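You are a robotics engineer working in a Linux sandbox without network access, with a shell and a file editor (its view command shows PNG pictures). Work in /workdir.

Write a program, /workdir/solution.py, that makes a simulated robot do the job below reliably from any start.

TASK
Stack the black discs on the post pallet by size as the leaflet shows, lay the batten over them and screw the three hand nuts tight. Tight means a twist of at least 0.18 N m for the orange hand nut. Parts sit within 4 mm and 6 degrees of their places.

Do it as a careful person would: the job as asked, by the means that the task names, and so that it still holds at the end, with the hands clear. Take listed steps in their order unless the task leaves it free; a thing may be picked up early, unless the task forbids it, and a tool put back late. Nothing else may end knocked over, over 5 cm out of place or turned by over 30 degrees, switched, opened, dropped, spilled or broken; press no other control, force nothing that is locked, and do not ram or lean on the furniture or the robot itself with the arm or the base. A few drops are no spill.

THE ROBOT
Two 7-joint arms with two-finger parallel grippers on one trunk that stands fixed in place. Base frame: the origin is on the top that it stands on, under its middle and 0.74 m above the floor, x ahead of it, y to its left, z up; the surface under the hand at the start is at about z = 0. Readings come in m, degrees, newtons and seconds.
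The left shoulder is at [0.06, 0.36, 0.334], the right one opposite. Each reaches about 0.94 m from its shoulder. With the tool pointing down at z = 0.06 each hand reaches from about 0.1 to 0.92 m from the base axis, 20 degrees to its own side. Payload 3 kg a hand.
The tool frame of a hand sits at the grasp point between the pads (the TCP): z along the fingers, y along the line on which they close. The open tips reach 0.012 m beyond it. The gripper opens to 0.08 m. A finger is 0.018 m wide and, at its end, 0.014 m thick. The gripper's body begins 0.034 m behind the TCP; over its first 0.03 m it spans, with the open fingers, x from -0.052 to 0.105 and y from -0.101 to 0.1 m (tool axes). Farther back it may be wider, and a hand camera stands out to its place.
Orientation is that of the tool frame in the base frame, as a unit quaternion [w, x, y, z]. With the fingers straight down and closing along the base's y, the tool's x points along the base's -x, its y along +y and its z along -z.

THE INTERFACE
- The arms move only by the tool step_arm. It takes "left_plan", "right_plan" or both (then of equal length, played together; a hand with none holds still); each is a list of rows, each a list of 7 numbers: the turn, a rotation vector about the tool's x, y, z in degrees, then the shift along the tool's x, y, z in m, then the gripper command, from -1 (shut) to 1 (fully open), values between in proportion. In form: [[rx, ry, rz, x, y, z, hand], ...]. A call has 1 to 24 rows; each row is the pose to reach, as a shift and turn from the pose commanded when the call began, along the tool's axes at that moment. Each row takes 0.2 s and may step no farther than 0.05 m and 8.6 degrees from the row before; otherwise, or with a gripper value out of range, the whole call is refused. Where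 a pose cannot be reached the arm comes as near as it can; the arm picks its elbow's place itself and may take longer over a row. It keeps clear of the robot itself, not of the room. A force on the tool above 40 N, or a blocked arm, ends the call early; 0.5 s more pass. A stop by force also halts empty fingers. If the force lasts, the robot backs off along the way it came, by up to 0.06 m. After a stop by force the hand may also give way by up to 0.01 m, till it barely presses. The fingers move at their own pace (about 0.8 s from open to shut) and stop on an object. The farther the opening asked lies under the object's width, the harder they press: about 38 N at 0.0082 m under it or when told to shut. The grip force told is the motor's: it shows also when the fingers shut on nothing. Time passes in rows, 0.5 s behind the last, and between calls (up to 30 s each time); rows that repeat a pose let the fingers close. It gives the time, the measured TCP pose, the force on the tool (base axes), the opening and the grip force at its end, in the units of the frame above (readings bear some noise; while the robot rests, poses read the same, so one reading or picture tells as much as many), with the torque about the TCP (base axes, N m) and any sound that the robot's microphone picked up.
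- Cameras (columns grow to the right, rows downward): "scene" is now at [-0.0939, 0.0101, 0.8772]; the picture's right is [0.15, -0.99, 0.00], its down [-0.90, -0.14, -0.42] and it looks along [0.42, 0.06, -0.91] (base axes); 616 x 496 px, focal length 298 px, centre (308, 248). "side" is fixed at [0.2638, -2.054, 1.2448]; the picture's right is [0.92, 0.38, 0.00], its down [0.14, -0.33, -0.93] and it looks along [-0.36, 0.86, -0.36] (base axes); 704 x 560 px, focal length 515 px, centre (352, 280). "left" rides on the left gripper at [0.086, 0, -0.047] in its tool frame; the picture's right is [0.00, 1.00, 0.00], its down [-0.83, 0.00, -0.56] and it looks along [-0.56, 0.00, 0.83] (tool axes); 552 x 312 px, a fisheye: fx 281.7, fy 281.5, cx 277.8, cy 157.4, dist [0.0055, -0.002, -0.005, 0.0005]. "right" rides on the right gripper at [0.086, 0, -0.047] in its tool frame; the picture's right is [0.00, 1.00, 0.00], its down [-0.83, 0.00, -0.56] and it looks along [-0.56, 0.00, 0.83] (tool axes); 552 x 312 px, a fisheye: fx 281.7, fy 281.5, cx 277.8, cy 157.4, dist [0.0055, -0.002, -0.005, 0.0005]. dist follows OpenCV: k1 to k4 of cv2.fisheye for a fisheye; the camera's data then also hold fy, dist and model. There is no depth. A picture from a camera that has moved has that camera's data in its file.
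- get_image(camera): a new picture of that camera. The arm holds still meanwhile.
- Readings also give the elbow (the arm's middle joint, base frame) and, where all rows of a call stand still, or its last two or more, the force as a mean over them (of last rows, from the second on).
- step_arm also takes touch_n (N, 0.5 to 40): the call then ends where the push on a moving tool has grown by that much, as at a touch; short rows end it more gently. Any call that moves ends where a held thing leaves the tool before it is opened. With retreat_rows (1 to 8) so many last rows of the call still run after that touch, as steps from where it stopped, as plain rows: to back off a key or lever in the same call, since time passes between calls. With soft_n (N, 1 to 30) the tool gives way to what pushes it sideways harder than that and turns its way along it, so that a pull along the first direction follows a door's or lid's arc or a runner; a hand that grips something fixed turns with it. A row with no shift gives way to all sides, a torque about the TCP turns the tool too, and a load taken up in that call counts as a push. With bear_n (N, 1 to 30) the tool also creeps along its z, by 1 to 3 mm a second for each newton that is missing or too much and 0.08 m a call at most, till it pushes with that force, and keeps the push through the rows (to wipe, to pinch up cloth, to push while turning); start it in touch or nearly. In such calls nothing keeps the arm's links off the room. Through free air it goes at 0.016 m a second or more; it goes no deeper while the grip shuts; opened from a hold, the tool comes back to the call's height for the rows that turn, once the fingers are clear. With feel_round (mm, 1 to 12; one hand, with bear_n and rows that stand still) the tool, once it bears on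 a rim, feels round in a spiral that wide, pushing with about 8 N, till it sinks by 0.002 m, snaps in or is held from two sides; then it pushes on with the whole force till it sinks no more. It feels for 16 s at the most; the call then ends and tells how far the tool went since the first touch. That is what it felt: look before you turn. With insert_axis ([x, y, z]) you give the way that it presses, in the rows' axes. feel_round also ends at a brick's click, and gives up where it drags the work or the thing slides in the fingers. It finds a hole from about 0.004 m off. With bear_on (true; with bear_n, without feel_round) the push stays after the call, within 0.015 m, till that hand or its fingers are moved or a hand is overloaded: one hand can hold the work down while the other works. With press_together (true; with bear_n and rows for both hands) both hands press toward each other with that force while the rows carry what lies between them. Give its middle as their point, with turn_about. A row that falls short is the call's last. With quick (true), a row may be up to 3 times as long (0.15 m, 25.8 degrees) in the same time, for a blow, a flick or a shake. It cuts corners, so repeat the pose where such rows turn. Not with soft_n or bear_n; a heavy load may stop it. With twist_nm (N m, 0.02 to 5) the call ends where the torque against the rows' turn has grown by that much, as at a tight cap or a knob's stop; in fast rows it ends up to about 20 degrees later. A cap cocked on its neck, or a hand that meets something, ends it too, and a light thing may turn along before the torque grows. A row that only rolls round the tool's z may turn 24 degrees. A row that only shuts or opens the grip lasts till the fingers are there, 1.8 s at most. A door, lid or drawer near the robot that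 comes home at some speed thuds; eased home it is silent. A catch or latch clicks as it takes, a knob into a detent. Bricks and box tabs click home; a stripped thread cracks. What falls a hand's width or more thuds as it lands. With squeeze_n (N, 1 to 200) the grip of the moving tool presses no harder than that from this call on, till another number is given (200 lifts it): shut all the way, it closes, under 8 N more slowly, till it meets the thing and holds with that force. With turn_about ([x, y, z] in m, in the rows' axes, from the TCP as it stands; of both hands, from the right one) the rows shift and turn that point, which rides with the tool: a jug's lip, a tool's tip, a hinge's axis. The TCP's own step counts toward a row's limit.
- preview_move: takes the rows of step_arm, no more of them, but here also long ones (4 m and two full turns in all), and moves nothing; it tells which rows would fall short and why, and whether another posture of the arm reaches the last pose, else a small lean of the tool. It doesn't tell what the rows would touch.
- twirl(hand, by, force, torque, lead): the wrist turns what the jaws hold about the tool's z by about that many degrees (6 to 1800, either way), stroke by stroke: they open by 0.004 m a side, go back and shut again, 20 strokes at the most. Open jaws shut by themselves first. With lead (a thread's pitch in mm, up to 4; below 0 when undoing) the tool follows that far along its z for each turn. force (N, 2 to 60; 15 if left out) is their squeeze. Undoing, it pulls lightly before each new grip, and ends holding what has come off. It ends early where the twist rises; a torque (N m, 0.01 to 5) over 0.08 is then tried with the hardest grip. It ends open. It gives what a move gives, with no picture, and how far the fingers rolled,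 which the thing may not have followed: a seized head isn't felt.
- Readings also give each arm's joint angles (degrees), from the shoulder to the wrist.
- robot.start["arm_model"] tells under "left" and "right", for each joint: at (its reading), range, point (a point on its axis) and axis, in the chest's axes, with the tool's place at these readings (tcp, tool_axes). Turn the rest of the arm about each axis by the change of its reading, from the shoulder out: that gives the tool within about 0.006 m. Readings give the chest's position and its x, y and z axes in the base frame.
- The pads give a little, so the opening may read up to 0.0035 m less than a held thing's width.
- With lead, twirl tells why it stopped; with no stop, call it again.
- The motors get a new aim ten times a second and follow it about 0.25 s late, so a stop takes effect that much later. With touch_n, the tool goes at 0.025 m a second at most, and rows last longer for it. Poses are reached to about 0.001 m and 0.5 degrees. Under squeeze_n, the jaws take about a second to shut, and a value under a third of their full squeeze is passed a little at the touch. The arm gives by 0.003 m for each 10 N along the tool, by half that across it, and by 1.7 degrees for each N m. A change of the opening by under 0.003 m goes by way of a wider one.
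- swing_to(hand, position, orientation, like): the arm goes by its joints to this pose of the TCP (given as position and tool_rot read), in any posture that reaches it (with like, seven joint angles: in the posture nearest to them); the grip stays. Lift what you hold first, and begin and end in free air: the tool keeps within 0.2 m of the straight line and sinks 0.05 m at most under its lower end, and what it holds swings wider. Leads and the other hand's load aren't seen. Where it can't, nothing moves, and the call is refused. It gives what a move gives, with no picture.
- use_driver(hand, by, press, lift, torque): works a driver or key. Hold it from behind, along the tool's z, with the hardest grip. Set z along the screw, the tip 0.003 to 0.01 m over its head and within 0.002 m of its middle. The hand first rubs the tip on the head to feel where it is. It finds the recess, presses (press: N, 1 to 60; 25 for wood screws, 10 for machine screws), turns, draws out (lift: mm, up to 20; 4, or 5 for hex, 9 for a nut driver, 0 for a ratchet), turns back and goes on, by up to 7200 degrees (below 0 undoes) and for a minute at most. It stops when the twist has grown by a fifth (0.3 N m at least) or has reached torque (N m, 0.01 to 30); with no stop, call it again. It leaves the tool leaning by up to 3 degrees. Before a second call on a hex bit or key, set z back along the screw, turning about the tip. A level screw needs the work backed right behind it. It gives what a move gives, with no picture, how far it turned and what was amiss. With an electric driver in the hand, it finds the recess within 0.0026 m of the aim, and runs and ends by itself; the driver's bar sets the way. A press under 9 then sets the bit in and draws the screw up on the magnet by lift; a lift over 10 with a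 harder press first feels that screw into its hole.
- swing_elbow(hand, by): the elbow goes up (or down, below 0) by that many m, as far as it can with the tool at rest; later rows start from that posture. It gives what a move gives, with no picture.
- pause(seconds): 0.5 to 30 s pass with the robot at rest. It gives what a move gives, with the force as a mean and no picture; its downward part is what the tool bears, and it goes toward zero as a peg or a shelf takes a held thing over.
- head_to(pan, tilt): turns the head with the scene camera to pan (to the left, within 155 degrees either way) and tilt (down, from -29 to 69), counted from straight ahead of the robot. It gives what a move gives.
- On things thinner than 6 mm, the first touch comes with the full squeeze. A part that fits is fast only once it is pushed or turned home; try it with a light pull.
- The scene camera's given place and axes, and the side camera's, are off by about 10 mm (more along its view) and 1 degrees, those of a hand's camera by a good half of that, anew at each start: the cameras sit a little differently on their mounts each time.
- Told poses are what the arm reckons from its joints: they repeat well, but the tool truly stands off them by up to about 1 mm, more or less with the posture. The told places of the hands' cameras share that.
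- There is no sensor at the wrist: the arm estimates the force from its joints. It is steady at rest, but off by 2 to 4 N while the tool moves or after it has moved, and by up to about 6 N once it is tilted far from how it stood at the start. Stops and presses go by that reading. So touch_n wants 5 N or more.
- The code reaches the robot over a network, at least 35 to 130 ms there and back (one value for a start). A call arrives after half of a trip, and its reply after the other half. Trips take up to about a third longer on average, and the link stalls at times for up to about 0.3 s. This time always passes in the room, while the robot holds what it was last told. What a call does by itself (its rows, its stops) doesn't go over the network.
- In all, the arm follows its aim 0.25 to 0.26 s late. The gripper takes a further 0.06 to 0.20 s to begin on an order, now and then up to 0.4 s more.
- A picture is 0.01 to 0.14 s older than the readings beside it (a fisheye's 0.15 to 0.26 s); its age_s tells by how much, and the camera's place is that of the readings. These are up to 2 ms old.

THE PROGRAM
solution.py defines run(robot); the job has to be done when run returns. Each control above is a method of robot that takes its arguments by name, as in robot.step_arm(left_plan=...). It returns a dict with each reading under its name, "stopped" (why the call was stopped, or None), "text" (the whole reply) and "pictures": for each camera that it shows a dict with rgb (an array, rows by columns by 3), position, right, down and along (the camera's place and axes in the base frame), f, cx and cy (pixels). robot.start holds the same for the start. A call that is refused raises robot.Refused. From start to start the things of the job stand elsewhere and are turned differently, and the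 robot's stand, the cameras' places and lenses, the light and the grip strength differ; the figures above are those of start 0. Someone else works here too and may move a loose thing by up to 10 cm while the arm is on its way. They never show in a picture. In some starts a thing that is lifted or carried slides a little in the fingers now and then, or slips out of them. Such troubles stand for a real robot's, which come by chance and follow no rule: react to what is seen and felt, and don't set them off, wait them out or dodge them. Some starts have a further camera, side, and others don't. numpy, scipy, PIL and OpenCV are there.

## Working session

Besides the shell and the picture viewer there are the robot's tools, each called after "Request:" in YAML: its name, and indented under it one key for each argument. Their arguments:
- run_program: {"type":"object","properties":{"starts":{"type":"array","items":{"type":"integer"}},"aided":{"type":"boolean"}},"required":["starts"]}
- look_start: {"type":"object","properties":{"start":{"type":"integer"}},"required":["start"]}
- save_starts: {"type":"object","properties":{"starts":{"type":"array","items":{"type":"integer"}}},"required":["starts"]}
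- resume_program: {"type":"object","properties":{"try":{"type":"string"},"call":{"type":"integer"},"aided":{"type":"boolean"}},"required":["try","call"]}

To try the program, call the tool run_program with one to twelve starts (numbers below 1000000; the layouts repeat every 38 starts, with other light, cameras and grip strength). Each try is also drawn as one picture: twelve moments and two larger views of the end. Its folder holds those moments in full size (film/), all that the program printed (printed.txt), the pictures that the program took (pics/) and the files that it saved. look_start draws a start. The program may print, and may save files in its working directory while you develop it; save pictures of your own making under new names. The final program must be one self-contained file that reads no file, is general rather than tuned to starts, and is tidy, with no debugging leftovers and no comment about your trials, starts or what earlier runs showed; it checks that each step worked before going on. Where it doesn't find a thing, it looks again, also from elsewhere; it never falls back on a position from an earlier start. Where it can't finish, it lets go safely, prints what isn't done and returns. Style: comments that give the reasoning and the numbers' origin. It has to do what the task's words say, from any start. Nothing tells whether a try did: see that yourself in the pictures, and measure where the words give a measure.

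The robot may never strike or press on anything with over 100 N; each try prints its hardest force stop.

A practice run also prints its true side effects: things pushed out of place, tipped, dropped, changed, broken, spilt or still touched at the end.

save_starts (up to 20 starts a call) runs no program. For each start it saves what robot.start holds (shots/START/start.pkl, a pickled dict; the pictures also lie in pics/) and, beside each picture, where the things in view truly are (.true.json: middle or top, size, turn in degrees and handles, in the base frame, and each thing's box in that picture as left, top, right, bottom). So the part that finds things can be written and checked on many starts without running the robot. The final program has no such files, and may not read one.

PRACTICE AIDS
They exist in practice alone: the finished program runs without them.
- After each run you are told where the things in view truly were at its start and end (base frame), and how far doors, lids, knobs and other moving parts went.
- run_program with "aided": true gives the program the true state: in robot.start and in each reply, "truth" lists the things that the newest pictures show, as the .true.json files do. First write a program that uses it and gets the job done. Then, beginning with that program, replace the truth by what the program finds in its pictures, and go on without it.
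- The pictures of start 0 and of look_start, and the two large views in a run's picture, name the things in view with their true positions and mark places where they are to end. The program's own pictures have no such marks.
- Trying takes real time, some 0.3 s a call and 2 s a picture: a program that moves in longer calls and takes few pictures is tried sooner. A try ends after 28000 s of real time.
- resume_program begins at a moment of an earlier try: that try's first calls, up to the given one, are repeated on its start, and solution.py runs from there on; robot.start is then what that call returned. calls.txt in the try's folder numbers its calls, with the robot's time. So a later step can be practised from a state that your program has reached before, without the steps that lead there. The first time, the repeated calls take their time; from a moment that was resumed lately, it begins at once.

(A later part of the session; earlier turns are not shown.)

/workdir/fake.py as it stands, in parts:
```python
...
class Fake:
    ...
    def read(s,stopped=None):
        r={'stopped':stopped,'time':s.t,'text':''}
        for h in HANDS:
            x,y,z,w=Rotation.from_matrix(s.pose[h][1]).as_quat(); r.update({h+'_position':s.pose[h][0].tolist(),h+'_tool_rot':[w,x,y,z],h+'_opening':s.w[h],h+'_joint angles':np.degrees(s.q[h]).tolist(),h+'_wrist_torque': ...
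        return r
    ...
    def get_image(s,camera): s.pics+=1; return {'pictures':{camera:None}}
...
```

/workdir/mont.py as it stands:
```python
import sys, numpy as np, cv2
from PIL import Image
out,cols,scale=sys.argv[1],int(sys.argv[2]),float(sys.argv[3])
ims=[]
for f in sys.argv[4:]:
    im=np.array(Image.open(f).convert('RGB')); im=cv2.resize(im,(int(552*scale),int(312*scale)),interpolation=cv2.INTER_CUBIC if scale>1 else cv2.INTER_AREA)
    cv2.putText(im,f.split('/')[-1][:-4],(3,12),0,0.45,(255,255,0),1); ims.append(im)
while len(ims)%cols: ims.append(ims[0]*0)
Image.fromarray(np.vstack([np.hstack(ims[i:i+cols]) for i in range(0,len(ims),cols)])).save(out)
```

```bash
cd /workdir; OMP_NUM_THREADS=1 timeout 550 python3 t51.py runs/038_*; fs=""; for r in runs/038_*; do f=$(ls $r/pics/*.png | sort -t/ -k4 -n | tail -1); n=${r##*start}; cp $f /tmp/s$n.png; fs="$fs /tmp/s$n.png"; done; python3 mont.py /tmp/end038.png 3 0.7 $fs
```

```text
038_start147 [2, 41, 41] [-1, 35, 37] [-2, 36, 37]
038_start148 [1, 43, 45] [1, 42, 43] [0, 49, 49]
038_start149 [-2, 33, 44] [0, 40, 44] [1, 35, 47]
038_start150 [-1, 41, 42] [1, 34, 41] [-1, 45, 44]
038_start151 [0, 42, 41] [2, 42, -10] [2, 49, 46]
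038_start152 [-1, 39, 40] [0, 41, 43] [0, 42, 46]
038_start153 [0, 37, 37] [0, 32, 39] [0, 42, 44]
038_start154 [-3, 44, 46] [1, 36, 39] [4, 47, 49]
038_start155 [1, 32, 39] [0, 38, 40] [0, 35, 36]
038_start156 [-2, 37, 43] [0, 42, 45] [0, 44, 45]
038_start157 [2, 35, 40] [-1, 40, 47] [7, 48, -9]
038_start158 [3, 46, 47] [0, 43, 44] [0, 43, 50]
```

View /tmp/end038.png

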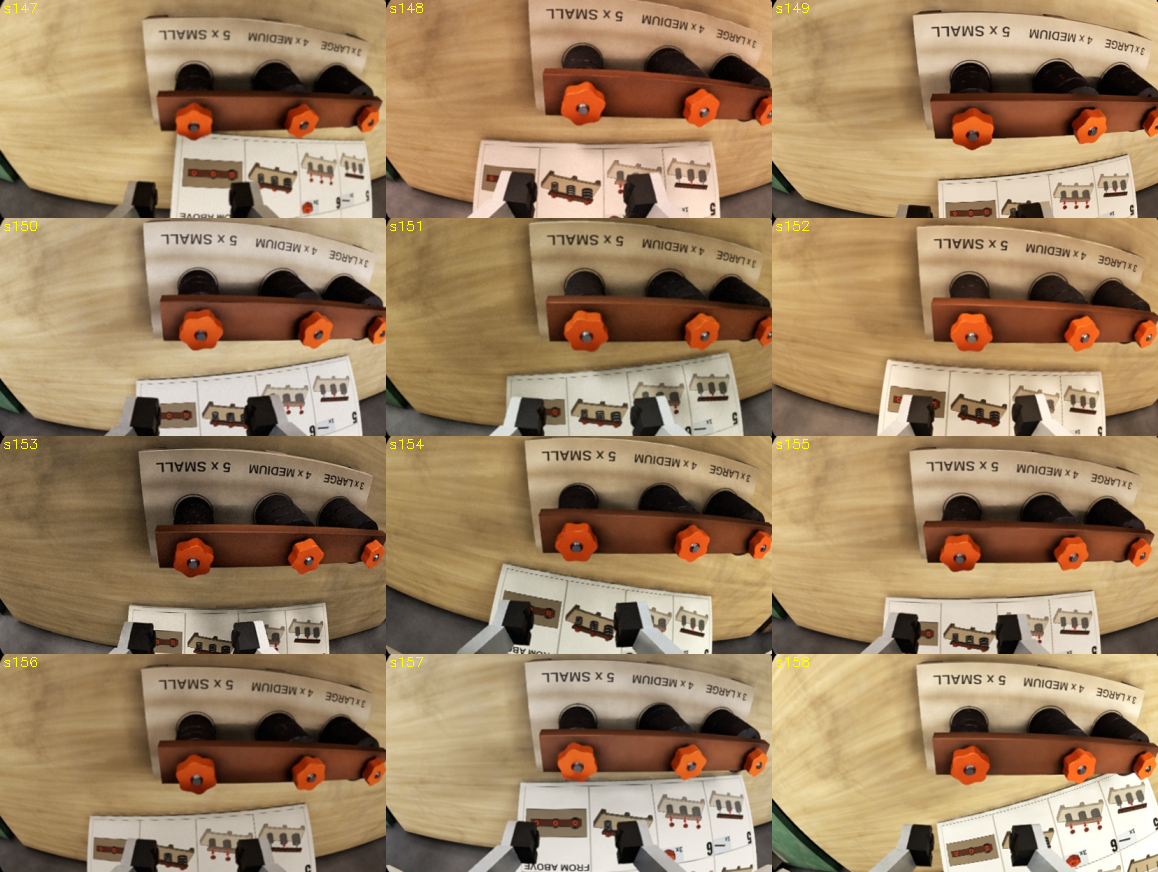

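Request:
run_program:
  starts: [159,160,161,162,163,165,166,167,168,169,170,216]

```text
start 159: the program ran to its end; ended at 1014 s after 600 calls; force stops 0; side effects: none; picture: runs/039_start159/film.png
truly, at the start (base frame, m): post pallet middle [0.395, 0.137, 0.062], turned -88.0 degrees; large black disc middle [0.314, 0.53, 0.01], turned 76.0 degrees; large black disc middle [0.374, -0.079, 0.01], turned 124.0 degrees; large black disc middle [0.55, 0.33, 0.01], turned -144.0 degrees; medium black disc middle [0.21, -0.141, 0.008], turned -160.0 degrees; medium black disc middle [0.442, 0.375, 0.008], turned 138.0 degrees; medium black disc middle [0.482, -0.203, 0.008], turned -79.0 degrees; medium black disc middle [0.332, 0.631, 0.008], turned -145.0 degrees; small black disc middle [0.407, 0.534, 0.006], turned 169.0 degrees; small black disc middle [0.392, -0.215, 0.006], turned -99.0 degrees; small black disc middle [0.49, -0.09, 0.006], turned 0.0 degrees; small black disc middle [0.593, 0.42, 0.006], turned -123.0 degrees; small black disc middle [0.298, -0.23, 0.006], turned 3.0 degrees; clamp batten middle [0.209, 0.146, 0.006], turned -88.0 degrees; orange hand nut middle [0.333, 0.342, 0.008], turned 85.0 degrees; leaflet middle [0.654, 0.044, 0.133], turned -86.0 degrees
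truly, at the end (base frame, m): post pallet middle [0.396, 0.137, 0.062], turned -88.0 degrees; large black disc middle [0.393, 0.232, 0.084], turned 1.0 degrees; large black disc middle [0.394, 0.231, 0.044], turned -174.0 degrees; large black disc middle [0.394, 0.232, 0.064], turned -112.0 degrees; medium black disc middle [0.397, 0.137, 0.086], turned -113.0 degrees; medium black disc middle [0.397, 0.137, 0.071], turned 95.0 degrees; medium black disc middle [0.397, 0.137, 0.041], turned -63.0 degrees; medium black disc middle [0.397, 0.136, 0.056], turned 141.0 degrees; small black disc middle [0.4, 0.042, 0.052], turned 111.0 degrees; small black disc middle [0.399, 0.042, 0.064], turned -67.0 degrees; small black disc middle [0.399, 0.042, 0.076], turned 17.0 degrees; small black disc middle [0.399, 0.042, 0.088], turned 140.0 degrees; small black disc middle [0.401, 0.042, 0.04], turned 35.0 degrees; clamp batten middle [0.397, 0.136, 0.1], turned -88.0 degrees; orange hand nut middle [0.393, 0.232, 0.114], turned 173.0 degrees; orange hand nut middle [0.4, 0.042, 0.114], turned -57.0 degrees
put on small disc 3: it has slid in the fingers
Done.

start 160: the program ran to its end; ended at 982 s after 569 calls; force stops 0; side effects: none; picture: runs/039_start160/film.png
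truly, at the start (base frame, m): post pallet middle [0.423, 0.092, 0.062], turned -89.0 degrees; large black disc middle [0.243, 0.409, 0.01], turned -45.0 degrees; large black disc middle [0.376, -0.132, 0.01], turned 114.0 degrees; large black disc middle [0.486, 0.381, 0.01], turned 129.0 degrees; medium black disc middle [0.136, -0.192, 0.008], turned -39.0 degrees; medium black disc middle [0.344, 0.357, 0.008], turned -69.0 degrees; medium black disc middle [0.564, -0.182, 0.008], turned -93.0 degrees; medium black disc middle [0.403, 0.567, 0.008], turned 58.0 degrees; small black disc middle [0.361, 0.49, 0.006], turned -177.0 degrees; small black disc middle [0.305, -0.226, 0.006], turned 131.0 degrees; small black disc middle [0.47, -0.146, 0.006], turned -154.0 degrees; small black disc middle [0.497, 0.496, 0.006], turned -175.0 degrees; small black disc middle [0.457, -0.298, 0.006], turned -159.0 degrees; clamp batten middle [0.154, 0.152, 0.006], turned -167.0 degrees; orange hand nut middle [0.263, -0.023, 0.008], turned 84.0 degrees; orange hand nut middle [0.298, -0.138, 0.008], turned 65.0 degrees
truly, at the end (base frame, m): post pallet middle [0.424, 0.093, 0.062], turned -89.0 degrees; large black disc middle [0.422, 0.187, 0.084], turned -92.0 degrees; large black disc middle [0.423, 0.188, 0.064], turned 161.0 degrees; large black disc middle [0.423, 0.187, 0.044], turned 85.0 degrees; medium black disc middle [0.424, 0.092, 0.056], turned 67.0 degrees; medium black disc middle [0.424, 0.093, 0.086], turned -112.0 degrees; medium black disc middle [0.424, 0.093, 0.071], turned -152.0 degrees; medium black disc middle [0.425, 0.093, 0.041], turned -15.0 degrees; small black disc middle [0.426, -0.002, 0.052], turned 124.0 degrees; small black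 disc middle [0.426, -0.002, 0.04], turned 163.0 degrees; small black disc middle [0.426, -0.002, 0.076], turned 163.0 degrees; small black disc middle [0.426, -0.002, 0.064], turned 124.0 degrees; small black disc middle [0.427, -0.002, 0.088], turned -114.0 degrees; clamp batten middle [0.424, 0.093, 0.1], turned -89.0 degrees; orange hand nut middle [0.424, 0.093, 0.114], turned 28.0 degrees; orange hand nut middle [0.426, -0.002, 0.114], turned 28.0 degrees
Done.

start 161: the program ran to its end; ended at 1178 s after 673 calls; force stops 0; side effects: none; picture: runs/039_start161/film.png
truly, at the start (base frame, m): post pallet middle [0.382, 0.073, 0.062], turned 59.0 degrees; large black disc middle [0.184, 0.374, 0.01], turned -59.0 degrees; large black disc middle [0.314, -0.153, 0.01], turned 20.0 degrees; large black disc middle [0.591, 0.286, 0.01], turned 52.0 degrees; medium black disc middle [0.116, -0.231, 0.008], turned 48.0 degrees; medium black disc middle [0.343, 0.296, 0.008], turned -29.0 degrees; medium black disc middle [0.521, -0.283, 0.008], turned -64.0 degrees; medium black disc middle [0.256, 0.494, 0.008], turned 177.0 degrees; small black disc middle [0.36, 0.464, 0.006], turned -166.0 degrees; small black disc middle [0.311, -0.256, 0.006], turned -144.0 degrees; small black disc middle [0.405, -0.141, 0.006], turned -145.0 degrees; small black disc middle [0.572, 0.399, 0.006], turned 63.0 degrees; small black disc middle [0.401, -0.278, 0.006], turned -76.0 degrees; clamp batten middle [0.139, 0.131, 0.006], turned 82.0 degrees; orange hand nut middle [0.16, -0.029, 0.008], turned -86.0 degrees; orange hand nut middle [0.211, -0.167, 0.008], turned 34.0 degrees
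truly, at the end (base frame, m): post pallet middle [0.38, 0.074, 0.062], turned 58.0 degrees; large black disc middle [0.329, -0.007, 0.084], turned -121.0 degrees; large black disc middle [0.329, -0.008, 0.044], turned 48.0 degrees; large black disc middle [0.329, -0.007, 0.064], turned -114.0 degrees; medium black disc middle [0.379, 0.074, 0.086], turned 14.0 degrees; medium black disc middle [0.379, 0.074, 0.056], turned -46.0 degrees; medium black disc middle [0.379, 0.074, 0.041], turned -20.0 degrees; medium black disc middle [0.379, 0.074, 0.071], turned 103.0 degrees; small black disc middle [0.429, 0.155, 0.076], turned 132.0 degrees; small black disc middle [0.429, 0.155, 0.088], turned -115.0 degrees; small black disc middle [0.429, 0.155, 0.052], turned -118.0 degrees; small black disc middle [0.429, 0.155, 0.064], turned 16.0 degrees; small black disc middle [0.429, 0.155, 0.04], turned -33.0 degrees; clamp batten middle [0.381, 0.075, 0.1], turned 58.0 degrees; orange hand nut middle [0.33, -0.007, 0.114], turned -143.0 degrees; orange hand nut middle [0.38, 0.074, 0.114], turned 22.0 degrees
put on large disc 3: it is no longer where it was
Done.

start 162: the program ran to its end; ended at 1260 s after 767 calls; force stops 0; side effects: none; picture: runs/039_start162/film.png
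truly, at the start (base frame, m): post pallet middle [0.402, -0.179, 0.062], turned -88.0 degrees; large black disc middle [0.13, 0.053, 0.01], turned -93.0 degrees; large black disc middle [0.35, -0.388, 0.01], turned 14.0 degrees; large black disc middle [0.461, 0.063, 0.01], turned 126.0 degrees; medium black disc middle [0.187, -0.457, 0.008], turned -68.0 degrees; medium black disc middle [0.27, 0.018, 0.008], turned -172.0 degrees; medium black disc middle [0.454, -0.56, 0.008], turned -58.0 degrees; medium black disc middle [0.291, 0.275, 0.008], turned 130.0 degrees; small black disc middle [0.277, 0.131, 0.006], turned -96.0 degrees; small black disc middle [0.321, -0.538, 0.006], turned 165.0 degrees; small black disc middle [0.475, -0.37, 0.006], turned 3.0 degrees; small black disc middle [0.476, 0.173, 0.006], turned -101.0 degrees; small black disc middle [0.203, -0.646, 0.006], turned -116.0 degrees; clamp batten middle [0.26, -0.226, 0.006], turned -92.0 degrees; orange hand nut middle [0.161, -0.255, 0.008], turned 163.0 degrees; orange hand nut middle [0.259, -0.462, 0.008], turned -162.0 degrees
truly, at the end (base frame, m): post pallet middle [0.4, -0.177, 0.062], turned -88.0 degrees; large black disc middle [0.398, -0.082, 0.064], turned 28.0 degrees; large black disc middle [0.398, -0.082, 0.084], turned 41.0 degrees; large black disc middle [0.398, -0.082, 0.044], turned 101.0 degrees; medium black disc middle [0.401, -0.177, 0.086], turned -3.0 degrees; medium black disc middle [0.401, -0.177, 0.056], turned -171.0 degrees; medium black disc middle [0.401, -0.177, 0.071], turned 26.0 degrees; medium black disc middle [0.4, -0.178, 0.041], turned 87.0 degrees; small black disc middle [0.403, -0.273, 0.076], turned -97.0 degrees; small black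 disc middle [0.402, -0.272, 0.04], turned -134.0 degrees; small black disc middle [0.403, -0.273, 0.088], turned -131.0 degrees; small black disc middle [0.403, -0.273, 0.064], turned -130.0 degrees; small black disc middle [0.403, -0.272, 0.052], turned -25.0 degrees; clamp batten middle [0.4, -0.178, 0.1], turned -89.0 degrees; orange hand nut middle [0.403, -0.272, 0.114], turned -101.0 degrees; orange hand nut middle [0.4, -0.177, 0.114], turned -156.0 degrees
put on large disc 2: the right hand did not get through (stopped in row 5 (right hand): the held thing left the tool; the commanded pose is now the measured one)
put on medium disc 2: the right hand did not get through (stopped (right hand): the held thing left the tool; the commanded pose is now the measured one)
put on small disc 4: the right hand did not get through (stopped (right hand): the held thing left the tool; the commanded pose is now the measured one)
Done.

start 163: the program ran to its end; ended at 1176 s after 724 calls; force stops 0; side effects: none; picture: runs/039_start163/film.png
truly, at the start (base frame, m): post pallet middle [0.364, 0.013, 0.062], turned -96.0 degrees; large black disc middle [0.366, -0.207, 0.01], turned 53.0 degrees; large black disc middle [0.452, 0.235, 0.01], turned 124.0 degrees; medium black disc middle [0.193, -0.217, 0.008], turned -178.0 degrees; medium black disc middle [0.357, 0.302, 0.008], turned 78.0 degrees; medium black disc middle [0.435, -0.358, 0.008], turned 131.0 degrees; medium black disc middle [0.378, 0.486, 0.008], turned -111.0 degrees; small black disc middle [0.389, 0.378, 0.006], turned 179.0 degrees; small black disc middle [0.241, -0.29, 0.006], turned -124.0 degrees; small black disc middle [0.482, -0.215, 0.006], turned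 -77.0 degrees; small black disc middle [0.501, 0.341, 0.006], turned -142.0 degrees; small black disc middle [0.377, -0.455, 0.006], turned 14.0 degrees; clamp batten middle [0.208, 0.11, 0.006], turned 92.0 degrees; orange hand nut middle [0.214, -0.088, 0.008], turned -14.0 degrees; orange hand nut middle [0.187, -0.145, 0.008], turned -27.0 degrees; orange hand nut middle [0.282, 0.288, 0.008], turned 68.0 degrees
truly, at the end (base frame, m): post pallet middle [0.363, 0.013, 0.062], turned -99.0 degrees; large black disc middle [0.379, 0.106, 0.084], turned -60.0 degrees; large black disc middle [0.379, 0.106, 0.064], turned 104.0 degrees; large black disc middle [0.379, 0.106, 0.044], turned 85.0 degrees; medium black disc middle [0.364, 0.012, 0.086], turned -82.0 degrees; medium black disc middle [0.364, 0.012, 0.056], turned 54.0 degrees; medium black disc middle [0.362, 0.013, 0.041], turned -175.0 degrees; medium black disc middle [0.364, 0.013, 0.071], turned -180.0 degrees; small black disc middle [0.348, -0.08, 0.064], turned 56.0 degrees; small black disc middle [0.348, -0.081, 0.088], turned -13.0 degrees; small black disc middle [0.349, -0.082, 0.052], turned -55.0 degrees; small black disc middle [0.349, -0.08, 0.076], turned 163.0 degrees; small black disc middle [0.348, -0.081, 0.04], turned 81.0 degrees; clamp batten middle [0.363, 0.014, 0.1], turned 81.0 degrees; orange hand nut middle [0.348, -0.081, 0.114], turned -38.0 degrees; orange hand nut middle [0.363, 0.013, 0.114], turned -18.0 degrees
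put on large disc 3: it has slid in the fingers
put on large disc 3: it slipped from the fingers
put on small disc 1: it has slid in the fingers
Done.

start 165: the program ran to its end; ended at 964 s after 568 calls; force stops 0; side effects: none; picture: runs/039_start165/film.png
truly, at the start (base frame, m): post pallet middle [0.426, -0.187, 0.062], turned -87.0 degrees; large black disc middle [0.377, -0.422, 0.01], turned 110.0 degrees; large black disc middle [0.49, 0.053, 0.01], turned -97.0 degrees; medium black disc middle [0.24, -0.505, 0.008], turned 163.0 degrees; medium black disc middle [0.463, -0.482, 0.008], turned 106.0 degrees; medium black disc middle [0.444, 0.283, 0.008], turned -146.0 degrees; small black disc middle [0.378, 0.151, 0.006], turned 123.0 degrees; small black disc middle [0.386, -0.558, 0.006], turned -137.0 degrees; small black disc middle [0.477, -0.382, 0.006], turned -154.0 degrees; small black disc middle [0.493, 0.163, 0.006], turned -123.0 degrees; small black disc middle [0.329, -0.666, 0.006], turned -171.0 degrees; clamp batten middle [0.178, -0.079, 0.006], turned -18.0 degrees; orange hand nut middle [0.251, -0.175, 0.008], turned -80.0 degrees; orange hand nut middle [0.276, -0.403, 0.008], turned -94.0 degrees; leaflet middle [0.651, -0.255, 0.133], turned -92.0 degrees
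truly, at the end (base frame, m): post pallet middle [0.427, -0.186, 0.062], turned -87.0 degrees; large black disc middle [0.422, -0.092, 0.064], turned -136.0 degrees; large black disc middle [0.422, -0.091, 0.084], turned 143.0 degrees; large black disc middle [0.422, -0.092, 0.044], turned -124.0 degrees; medium black disc middle [0.427, -0.186, 0.086], turned -129.0 degrees; medium black disc middle [0.427, -0.187, 0.041], turned -140.0 degrees; medium black disc middle [0.427, -0.186, 0.056], turned 154.0 degrees; medium black disc middle [0.427, -0.186, 0.071], turned -173.0 degrees; small black disc middle [0.431, -0.281, 0.064], turned 96.0 degrees; small black disc middle [0.432, -0.281, 0.076], turned -74.0 degrees; small black disc middle [0.432, -0.281, 0.088], turned 76.0 degrees; small black disc middle [0.432, -0.281, 0.04], turned -150.0 degrees; small black disc middle [0.432, -0.281, 0.052], turned -94.0 degrees; clamp batten middle [0.427, -0.187, 0.1], turned -87.0 degrees; orange hand nut middle [0.422, -0.092, 0.114], turned -98.0 degrees; orange hand nut middle [0.431, -0.281, 0.114], turned -106.0 degrees
Done.

start 166: the program ran to its end; ended at 1178 s after 719 calls; force stops 0; side effects: none; picture: runs/039_start166/film.png
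truly, at the start (base frame, m): post pallet middle [0.38, 0.003, 0.062], turned -94.0 degrees; large black disc middle [0.204, 0.388, 0.01], turned -57.0 degrees; large black disc middle [0.386, -0.216, 0.01], turned -7.0 degrees; large black disc middle [0.477, 0.235, 0.01], turned 150.0 degrees; medium black disc middle [0.269, -0.338, 0.008], turned 137.0 degrees; medium black disc middle [0.339, 0.225, 0.008], turned 100.0 degrees; medium black disc middle [0.507, -0.273, 0.008], turned -76.0 degrees; medium black disc middle [0.393, 0.415, 0.008], turned -82.0 degrees; small black disc middle [0.389, 0.31, 0.006], turned 17.0 degrees; small black disc middle [0.383, -0.331, 0.006], turned -37.0 degrees; small black disc middle [0.509, -0.192, 0.006], turned -138.0 degrees; small black disc middle [0.505, 0.37, 0.006], turned 162.0 degrees; small black disc middle [0.582, -0.345, 0.006], turned 57.0 degrees; clamp batten middle [0.242, 0.088, 0.006], turned -94.0 degrees; orange hand nut middle [0.15, -0.057, 0.008], turned -170.0 degrees; orange hand nut middle [0.242, -0.105, 0.008], turned -76.0 degrees
truly, at the end (base frame, m): post pallet middle [0.378, 0.007, 0.062], turned -97.0 degrees; large black disc middle [0.39, 0.101, 0.084], turned -121.0 degrees; large black disc middle [0.39, 0.101, 0.064], turned 42.0 degrees; large black disc middle [0.39, 0.101, 0.044], turned 113.0 degrees; medium black disc middle [0.378, 0.007, 0.041], turned 157.0 degrees; medium black disc middle [0.378, 0.007, 0.086], turned 34.0 degrees; medium black disc middle [0.378, 0.006, 0.071], turned -52.0 degrees; medium black disc middle [0.378, 0.007, 0.056], turned -147.0 degrees; small black disc middle [0.367, -0.088, 0.052], turned -4.0 degrees; small black disc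 middle [0.367, -0.087, 0.04], turned 3.0 degrees; small black disc middle [0.366, -0.087, 0.076], turned -130.0 degrees; small black disc middle [0.366, -0.087, 0.088], turned -154.0 degrees; small black disc middle [0.367, -0.088, 0.064], turned 97.0 degrees; clamp batten middle [0.378, 0.007, 0.1], turned -97.0 degrees; orange hand nut middle [0.378, 0.007, 0.114], turned -142.0 degrees; orange hand nut middle [0.389, 0.101, 0.114], turned -90.0 degrees
put on small disc 5: the left hand did not get through (stopped (left hand): the held thing left the tool; the commanded pose is now the measured one)
put on small disc 5: it slipped from the fingers
put on small disc 5: it slipped from the fingers
Done.

start 167: the program ran to its end; ended at 1142 s after 687 calls; force stops 0; side effects: none; picture: runs/039_start167/film.png
truly, at the start (base frame, m): post pallet middle [0.424, 0.202, 0.062], turned -104.0 degrees; large black disc middle [0.263, 0.07, 0.01], turned 103.0 degrees; large black disc middle [0.565, 0.461, 0.01], turned 118.0 degrees; medium black disc middle [0.072, -0.086, 0.008], turned 134.0 degrees; medium black disc middle [0.407, 0.426, 0.008], turned 134.0 degrees; medium black disc middle [0.532, -0.186, 0.008], turned 119.0 degrees; medium black disc middle [0.292, 0.661, 0.008], turned -149.0 degrees; small black disc middle [0.308, 0.561, 0.006], turned 160.0 degrees; small black disc middle [0.172, -0.003, 0.006], turned 179.0 degrees; small black disc middle [0.34, -0.116, 0.006], turned 136.0 degrees; small black disc middle [0.42, 0.516, 0.006], turned 23.0 degrees; small black disc middle [0.366, -0.303, 0.006], turned 102.0 degrees; clamp batten middle [0.142, 0.181, 0.006], turned 170.0 degrees; orange hand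 nut middle [0.148, 0.106, 0.008], turned -155.0 degrees; orange hand nut middle [0.359, -0.045, 0.008], turned -144.0 degrees; orange hand nut middle [0.282, 0.469, 0.008], turned -163.0 degrees
truly, at the end (base frame, m): post pallet middle [0.425, 0.202, 0.062], turned -106.0 degrees; large black disc middle [0.452, 0.293, 0.084], turned -38.0 degrees; large black disc middle [0.451, 0.294, 0.044], turned 116.0 degrees; large black disc middle [0.452, 0.293, 0.064], turned 117.0 degrees; medium black disc middle [0.425, 0.201, 0.086], turned -163.0 degrees; medium black disc middle [0.426, 0.202, 0.071], turned 73.0 degrees; medium black disc middle [0.426, 0.201, 0.056], turned 148.0 degrees; medium black disc middle [0.426, 0.202, 0.041], turned 134.0 degrees; small black disc middle [0.399, 0.111, 0.052], turned 99.0 degrees; small black disc middle [0.399, 0.11, 0.088], turned -152.0 degrees; small black disc middle [0.399, 0.11, 0.076], turned 165.0 degrees; small black disc middle [0.399, 0.111, 0.04], turned -25.0 degrees; small black disc middle [0.399, 0.11, 0.064], turned 147.0 degrees; clamp batten middle [0.425, 0.203, 0.1], turned -106.0 degrees; orange hand nut middle [0.399, 0.111, 0.114], turned -156.0 degrees; orange hand nut middle [0.451, 0.293, 0.114], turned -174.0 degrees
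put on large disc 3: it slipped from the fingers
put on medium disc 4: the left hand did not get through (None)
Done.

start 168: the program ran to its end; ended at 1185 s after 708 calls; force stops 0; side effects: none; picture: runs/039_start168/film.png
truly, at the start (base frame, m): post pallet middle [0.396, 0.098, 0.062], turned -91.0 degrees; large black disc middle [0.379, -0.14, 0.01], turned 96.0 degrees; large black disc middle [0.493, 0.307, 0.01], turned 93.0 degrees; medium black disc middle [0.294, -0.158, 0.008], turned -1.0 degrees; medium black disc middle [0.299, 0.311, 0.008], turned -73.0 degrees; medium black disc middle [0.517, -0.258, 0.008], turned -171.0 degrees; medium black disc middle [0.292, 0.473, 0.008], turned 85.0 degrees; small black disc middle [0.41, 0.303, 0.006], turned -169.0 degrees; small black disc middle [0.351, -0.255, 0.006], turned 43.0 degrees; small black disc middle [0.46, -0.126, 0.006], turned -92.0 degrees; small black disc middle [0.399, 0.377, 0.006], turned -125.0 degrees; small black disc middle [0.417, -0.357, 0.006], turned 169.0 degrees; clamp batten middle [0.23, 0.115, 0.006], turned -68.0 degrees; orange hand nut middle [0.152, -0.128, 0.008], turned -71.0 degrees; orange hand nut middle [0.099, 0.211, 0.008], turned -119.0 degrees; leaflet middle [0.635, 0.017, 0.133], turned -89.0 degrees
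truly, at the end (base frame, m): post pallet middle [0.397, 0.096, 0.062], turned -91.0 degrees; large black disc middle [0.4, 0.19, 0.084], turned -38.0 degrees; large black disc middle [0.4, 0.19, 0.044], turned 128.0 degrees; large black disc middle [0.4, 0.19, 0.064], turned 76.0 degrees; medium black disc middle [0.398, 0.095, 0.071], turned 22.0 degrees; medium black disc middle [0.397, 0.097, 0.041], turned -74.0 degrees; medium black disc middle [0.397, 0.095, 0.056], turned -167.0 degrees; medium black disc middle [0.397, 0.095, 0.086], turned 15.0 degrees; small black disc middle [0.396, 0.0, 0.076], turned -96.0 degrees; small black disc middle [0.396, 0.001, 0.04], turned 71.0 degrees; small black disc middle [0.395, 0.0, 0.064], turned -70.0 degrees; small black disc middle [0.396, 0.001, 0.052], turned -172.0 degrees; small black disc middle [0.395, 0.001, 0.088], turned -136.0 degrees; clamp batten middle [0.397, 0.096, 0.1], turned -91.0 degrees; orange hand nut middle [0.395, 0.001, 0.114], turned -78.0 degrees; orange hand nut middle [0.399, 0.191, 0.114], turned -62.0 degrees
put on medium disc 1: the left hand did not get through (stopped in row 5 (left hand): the held thing left the tool; the commanded pose is now the measured one)
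put on the nut on the small post: it is no longer where it was
Done.

start 169: the program ran to its end; ended at 1013 s after 607 calls; force stops 0; side effects: none; picture: runs/039_start169/film.png
truly, at the start (base frame, m): post pallet middle [0.36, 0.144, 0.062], turned -92.0 degrees; large black disc middle [0.313, -0.072, 0.01], turned 107.0 degrees; large black disc middle [0.515, 0.327, 0.01], turned 80.0 degrees; medium black disc middle [0.266, -0.286, 0.008], turned 4.0 degrees; medium black disc middle [0.393, 0.374, 0.008], turned 139.0 degrees; medium black disc middle [0.551, -0.22, 0.008], turned -67.0 degrees; small black disc middle [0.352, 0.454, 0.006], turned -22.0 degrees; small black disc middle [0.343, -0.185, 0.006], turned -140.0 degrees; small black disc middle [0.431, -0.066, 0.006], turned 41.0 degrees; small black disc middle [0.454, 0.549, 0.006], turned 149.0 degrees; small black disc middle [0.362, -0.282, 0.006], turned 135.0 degrees; clamp batten middle [0.185, 0.187, 0.006], turned 80.0 degrees; orange hand nut middle [0.228, -0.012, 0.008], turned -170.0 degrees; orange hand nut middle [0.181, -0.1, 0.008], turned -28.0 degrees; orange hand nut middle [0.279, 0.372, 0.008], turned 9.0 degrees; leaflet middle [0.601, 0.055, 0.133], turned -93.0 degrees
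truly, at the end (base frame, m): post pallet middle [0.36, 0.147, 0.062], turned -94.0 degrees; large black disc middle [0.367, 0.241, 0.084], turned 2.0 degrees; large black disc middle [0.367, 0.242, 0.044], turned 163.0 degrees; large black disc middle [0.367, 0.242, 0.064], turned 105.0 degrees; medium black disc middle [0.36, 0.147, 0.056], turned 31.0 degrees; medium black disc middle [0.36, 0.147, 0.071], turned 90.0 degrees; medium black disc middle [0.36, 0.147, 0.086], turned -131.0 degrees; medium black disc middle [0.36, 0.147, 0.041], turned 15.0 degrees; small black disc middle [0.354, 0.052, 0.088], turned -73.0 degrees; small black disc middle [0.354, 0.052, 0.04], turned -114.0 degrees; small black disc middle [0.354, 0.052, 0.052], turned 67.0 degrees; small black disc middle [0.354, 0.051, 0.064], turned 85.0 degrees; small black disc middle [0.354, 0.052, 0.076], turned 161.0 degrees; clamp batten middle [0.359, 0.148, 0.1], turned -94.0 degrees; orange hand nut middle [0.367, 0.242, 0.114], turned 140.0 degrees; orange hand nut middle [0.36, 0.147, 0.114], turned -33.0 degrees
Done.

start 170: the program ran to its end; ended at 983 s after 591 calls; force stops 0; side effects: none; picture: runs/039_start170/film.png
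truly, at the start (base frame, m): post pallet middle [0.373, 0.074, 0.062], turned -85.0 degrees; large black disc middle [0.18, 0.426, 0.01], turned -144.0 degrees; large black disc middle [0.378, -0.154, 0.01], turned 96.0 degrees; large black disc middle [0.485, 0.295, 0.01], turned 108.0 degrees; medium black disc middle [0.292, -0.216, 0.008], turned 163.0 degrees; medium black disc middle [0.388, 0.291, 0.008], turned 96.0 degrees; medium black disc middle [0.584, -0.274, 0.008], turned 173.0 degrees; medium black disc middle [0.409, 0.516, 0.008], turned -98.0 degrees; small black disc middle [0.498, 0.398, 0.006], turned 5.0 degrees; small black disc middle [0.454, -0.179, 0.006], turned -161.0 degrees; small black disc middle [0.542, -0.189, 0.006], turned 147.0 degrees; small black disc middle [0.636, 0.424, 0.006], turned -158.0 degrees; small black disc middle [0.325, -0.307, 0.006], turned -34.0 degrees; clamp batten middle [0.218, 0.154, 0.006], turned -90.0 degrees; orange hand nut middle [0.252, -0.044, 0.008], turned 89.0 degrees; orange hand nut middle [0.193, -0.129, 0.008], turned 78.0 degrees
truly, at the end (base frame, m): post pallet middle [0.373, 0.076, 0.062], turned -87.0 degrees; large black disc middle [0.369, 0.172, 0.084], turned 170.0 degrees; large black disc middle [0.369, 0.172, 0.064], turned 143.0 degrees; large black disc middle [0.369, 0.172, 0.044], turned 66.0 degrees; medium black disc middle [0.374, 0.076, 0.056], turned -180.0 degrees; medium black disc middle [0.373, 0.076, 0.071], turned 159.0 degrees; medium black disc middle [0.374, 0.076, 0.086], turned -139.0 degrees; medium black disc middle [0.374, 0.077, 0.041], turned -169.0 degrees; small black disc middle [0.377, -0.019, 0.076], turned -38.0 degrees; small black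 disc middle [0.378, -0.018, 0.04], turned -130.0 degrees; small black disc middle [0.378, -0.019, 0.052], turned 136.0 degrees; small black disc middle [0.378, -0.019, 0.088], turned 145.0 degrees; small black disc middle [0.377, -0.019, 0.064], turned -15.0 degrees; clamp batten middle [0.373, 0.077, 0.1], turned -87.0 degrees; orange hand nut middle [0.368, 0.171, 0.114], turned 33.0 degrees; orange hand nut middle [0.373, 0.076, 0.114], turned 67.0 degrees
Done.

start 216: the program ran to its end; ended at 1765 s after 1087 calls; force stops 0; side effects: none; picture: runs/039_start216/film.png
truly, at the start (base frame, m): post pallet middle [0.302, -0.084, 0.062], turned -91.0 degrees; large black disc middle [0.029, 0.201, 0.01], turned 76.0 degrees; large black disc middle [0.375, -0.301, 0.01], turned 71.0 degrees; large black disc middle [0.366, 0.153, 0.01], turned 108.0 degrees; medium black disc middle [0.174, -0.381, 0.008], turned -174.0 degrees; medium black disc middle [0.27, 0.149, 0.008], turned -45.0 degrees; medium black disc middle [0.354, -0.422, 0.008], turned 150.0 degrees; medium black disc middle [0.316, 0.4, 0.008], turned 151.0 degrees; small black disc middle [0.209, 0.234, 0.006], turned 125.0 degrees; small black disc middle [0.28, -0.502, 0.006], turned -177.0 degrees; small black disc middle [0.448, -0.435, 0.006], turned 77.0 degrees; small black disc middle [0.389, 0.281, 0.006], turned 71.0 degrees; small black disc middle [0.261, -0.639, 0.006], turned -115.0 degrees; clamp batten middle [0.156, -0.072, 0.006], turned -77.0 degrees; orange hand nut middle [0.184, -0.233, 0.008], turned 75.0 degrees; orange hand nut middle [0.288, -0.291, 0.008], turned 50.0 degrees
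truly, at the end (base frame, m): post pallet middle [0.301, -0.084, 0.062], turned -95.0 degrees; large black disc middle [0.308, 0.011, 0.084], turned 103.0 degrees; large black disc middle [0.308, 0.011, 0.064], turned 97.0 degrees; large black disc middle [0.308, 0.011, 0.044], turned 71.0 degrees; medium black disc middle [0.301, -0.084, 0.086], turned 12.0 degrees; medium black disc middle [0.301, -0.085, 0.041], turned -94.0 degrees; medium black disc middle [0.301, -0.084, 0.056], turned -146.0 degrees; medium black disc middle [0.3, -0.084, 0.071], turned 83.0 degrees; small black disc middle [0.293, -0.178, 0.088], turned 97.0 degrees; small black disc middle [0.293, -0.178, 0.052], turned -124.0 degrees; small black disc middle [0.293, -0.178, 0.064], turned 101.0 degrees; small black disc middle [0.293, -0.178, 0.04], turned 22.0 degrees; small black disc middle [0.292, -0.178, 0.076], turned -44.0 degrees; clamp batten middle [0.3, -0.083, 0.1], turned -95.0 degrees; orange hand nut middle [0.301, -0.084, 0.114], turned -61.0 degrees; orange hand nut middle [0.308, 0.011, 0.114], turned -105.0 degrees
put on medium disc 2: it is no longer where it was
put on medium disc 4: the fingers did not get down to it
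put on medium disc 4: the right hand did not get through (stopped in row 5 (right hand): the held thing left the tool; the commanded pose is now the measured one)
put on the nut on the medium post: it has slid in the fingers
put on the nut on the small post: the right hand did not get through (stopped in row 5 (right hand): the held thing left the tool; the commanded pose is now the measured one)
put on the nut on the small post: it slipped from the fingers
Done.
```

```bash
cd /workdir; cmp solution.py final_v2.py && echo same; OMP_NUM_THREADS=1 timeout 550 python3 t51.py runs/039_*; fs=""; for r in runs/039_*; do f=$(ls $r/pics/*.png | sort -t/ -k4 -n | tail -1); n=${r##*start}; cp $f /tmp/s$n.png; fs="$fs /tmp/s$n.png"; done; python3 mont.py /tmp/end039.png 3 0.7 $fs
python3 - <<'E'
import glob
T={r[-3:]:open(r+'/printed.txt').read() for r in sorted(glob.glob('/workdir/runs/03[789]_*'))}
print(len(T),sum(t.strip().endswith('Done.') for t in T.values()))
def c(*k): 
    s=[n for n,t in T.items() if any(x in t for x in k)]; print(k,len(s),sum(t.count(x) for t in T.values() for x in k),s); return set(s)
a=c('left the tool','slipped from'); b=c('has slid'); print('slid only',b-a); c('no longer'); c('(None)','did not get down','no free way')
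E
```

```text
same
039_start159 [0, 33, 44] [1, 45, 43] [-1, 39, 44]
039_start160 [1, 39, 41] [0, 42, 43] [-6, 35, 36]
039_start161 [-1, 30, 30] [0, 36, 42] [1, 45, 46]
039_start162 [-1, 38, 37] [2, 42, 47] [1, 44, 45]
039_start163 [0, 40, 42] [1, 39, 42] [0, 40, 48]
039_start165 [-4, 31, 33] [-1, 33, 36] [0, 37, 36]
039_start166 [4, 35, 38] [0, 38, 40] [-1, 43, 43]
039_start167 [3, 44, 48] [0, 44, 43] [1, 50, -9]
039_start168 [-1, 34, 34] [-1, 32, 34] [0, 40, 40]
039_start169 [-3, 38, 45, 45] [0, 42, 44] [0, 41, 48]
039_start170 [-2, 43, 47] [1, 39, 44] [-3, 43, 44]
039_start216 [2, 43, 50] [-2, 40, 46] [0, -8, -5]
36 36
('left the tool', 'slipped from') 14 29 ['135', '136', '137', '138', '141', '202', '156', '158', '162', '163', '166', '167', '168', '216']
('has slid',) 8 10 ['136', '138', '144', '147', '156', '159', '163', '216']
slid only {'144', '159', '147'}
('no longer',) 16 18 ['136', '137', '141', '142', '144', '146', '202', '147', '149', '150', '151', '153', '158', '161', '168', '216']
('(None)', 'did not get down', 'no free way') 5 5 ['136', '139', '147', '167', '216']
```

View /tmp/end039.png

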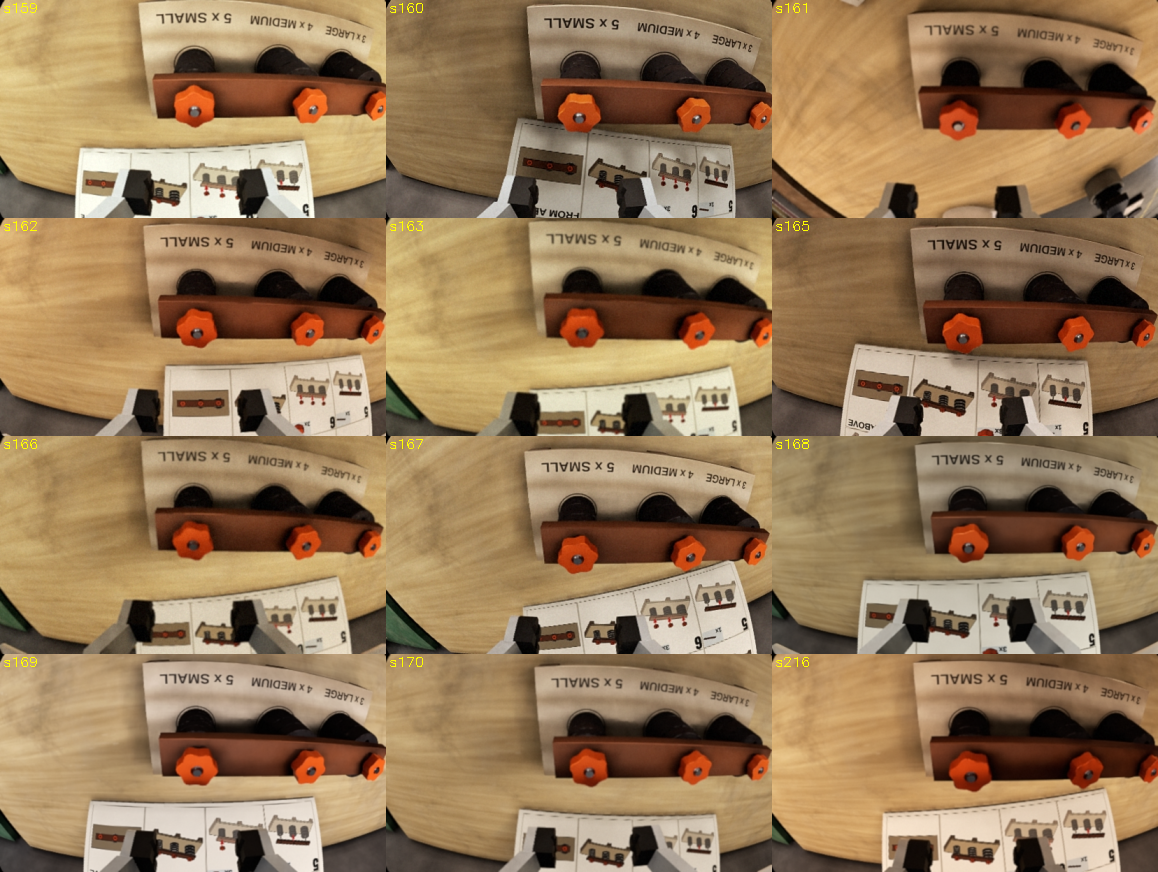

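```bash
cd /workdir && ls runs/039_start161/pics | grep png | sort -n | tail -24 | tr '\n' ' '; fs=$(ls runs/039_start161/pics/*.png | sort -t/ -k4 -n | tail -20); python3 mont.py /tmp/m161.png 5 0.5 $fs
```

```text
475_left.png 483_left.png 493_right.png 503_right.png 514_right.png 518_right.png 526_right.png 533_right.png 545_left.png 555_left.png 562_left.png 568_left.png 586_left.png 595_left.png 602_left.png 605_left.png 635_left.png 664_left.png 693_left.png 703_left.png 706_left.png 715_left.png 718_left.png 728_left.png 
```

View /tmp/m161.png

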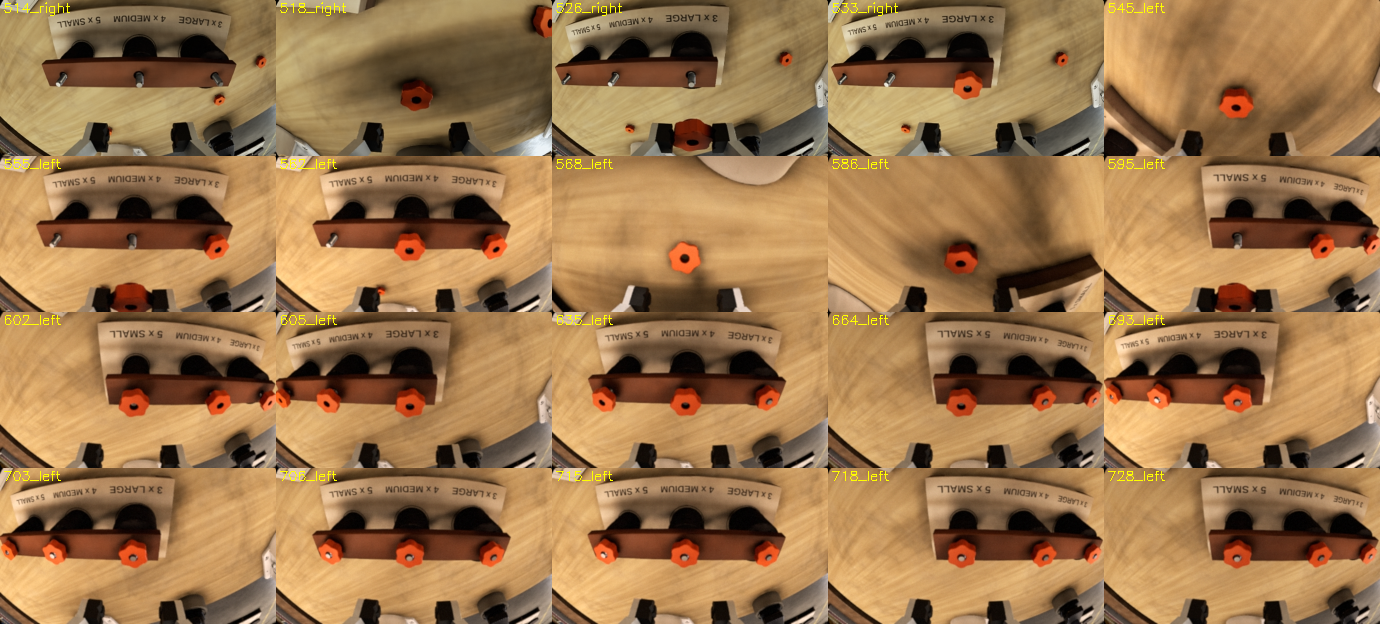

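```bash
cd /workdir && grep get_image runs/039_start161/calls.txt | tail -9 | head -1; cat > solution.py <<'E'
def run(robot):
    for o in robot.get_image(camera='left')['truth']:
        if 'nut' in o['name'] or 'pallet' in o['name']:
            print(o['name'], o['centre'], o['yaw'])
E
```

```text
553 851.4 s get_image
```

Request:
resume_program:
  try: "039_start161"
  call: 553
  aided: true

```text
start 161: the program ran to its end; ended at 852 s after 1 calls; force stops 0; side effects: none; picture: runs/040_start161/film.png
truly, at the start (base frame, m): post pallet middle [0.382, 0.073, 0.062], turned 59.0 degrees; large black disc middle [0.184, 0.374, 0.01], turned -59.0 degrees; large black disc middle [0.314, -0.153, 0.01], turned 20.0 degrees; large black disc middle [0.591, 0.286, 0.01], turned 52.0 degrees; medium black disc middle [0.116, -0.231, 0.008], turned 48.0 degrees; medium black disc middle [0.343, 0.296, 0.008], turned -29.0 degrees; medium black disc middle [0.521, -0.283, 0.008], turned -64.0 degrees; medium black disc middle [0.256, 0.494, 0.008], turned 177.0 degrees; small black disc middle [0.36, 0.464, 0.006], turned -166.0 degrees; small black disc middle [0.311, -0.256, 0.006], turned -144.0 degrees; small black disc middle [0.405, -0.141, 0.006], turned -145.0 degrees; small black disc middle [0.572, 0.399, 0.006], turned 63.0 degrees; small black disc middle [0.401, -0.278, 0.006], turned -76.0 degrees; clamp batten middle [0.139, 0.131, 0.006], turned 82.0 degrees; orange hand nut middle [0.16, -0.029, 0.008], turned -86.0 degrees; orange hand nut middle [0.211, -0.167, 0.008], turned 34.0 degrees
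truly, at the end (base frame, m): post pallet middle [0.38, 0.074, 0.062], turned 59.0 degrees; large black disc middle [0.33, -0.007, 0.084], turned -121.0 degrees; large black disc middle [0.331, -0.008, 0.044], turned 48.0 degrees; large black disc middle [0.331, -0.007, 0.064], turned -114.0 degrees; medium black disc middle [0.379, 0.074, 0.087], turned 14.0 degrees; medium black disc middle [0.379, 0.074, 0.057], turned -46.0 degrees; medium black disc middle [0.379, 0.074, 0.042], turned -20.0 degrees; medium black disc middle [0.38, 0.074, 0.072], turned 104.0 degrees; small black disc middle [0.43, 0.155, 0.076], turned 133.0 degrees; small black disc middle [0.429, 0.155, 0.088], turned -115.0 degrees; small black disc middle [0.429, 0.156, 0.052], turned -117.0 degrees; small black disc middle [0.429, 0.156, 0.064], turned 16.0 degrees; small black disc middle [0.429, 0.156, 0.04], turned -33.0 degrees; clamp batten middle [0.381, 0.075, 0.1], turned 59.0 degrees; orange hand nut middle [0.331, -0.007, 0.121], turned -104.0 degrees; orange hand nut middle [0.38, 0.074, 0.121], turned 62.0 degrees
post pallet [0.38, 0.074, 0.062] 59.0
orange hand nut [0.331, -0.007, 0.121] -104.0
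orange hand nut [0.38, 0.074, 0.121] 62.0
```

```bash
cd /workdir && cp final_v2.py solution.py && cmp solution.py runs/039_start216/solution.py && cmp solution.py runs/037_start135/solution.py && echo "restored, identical to the tried file"
```

```text
restored, identical to the tried file
```

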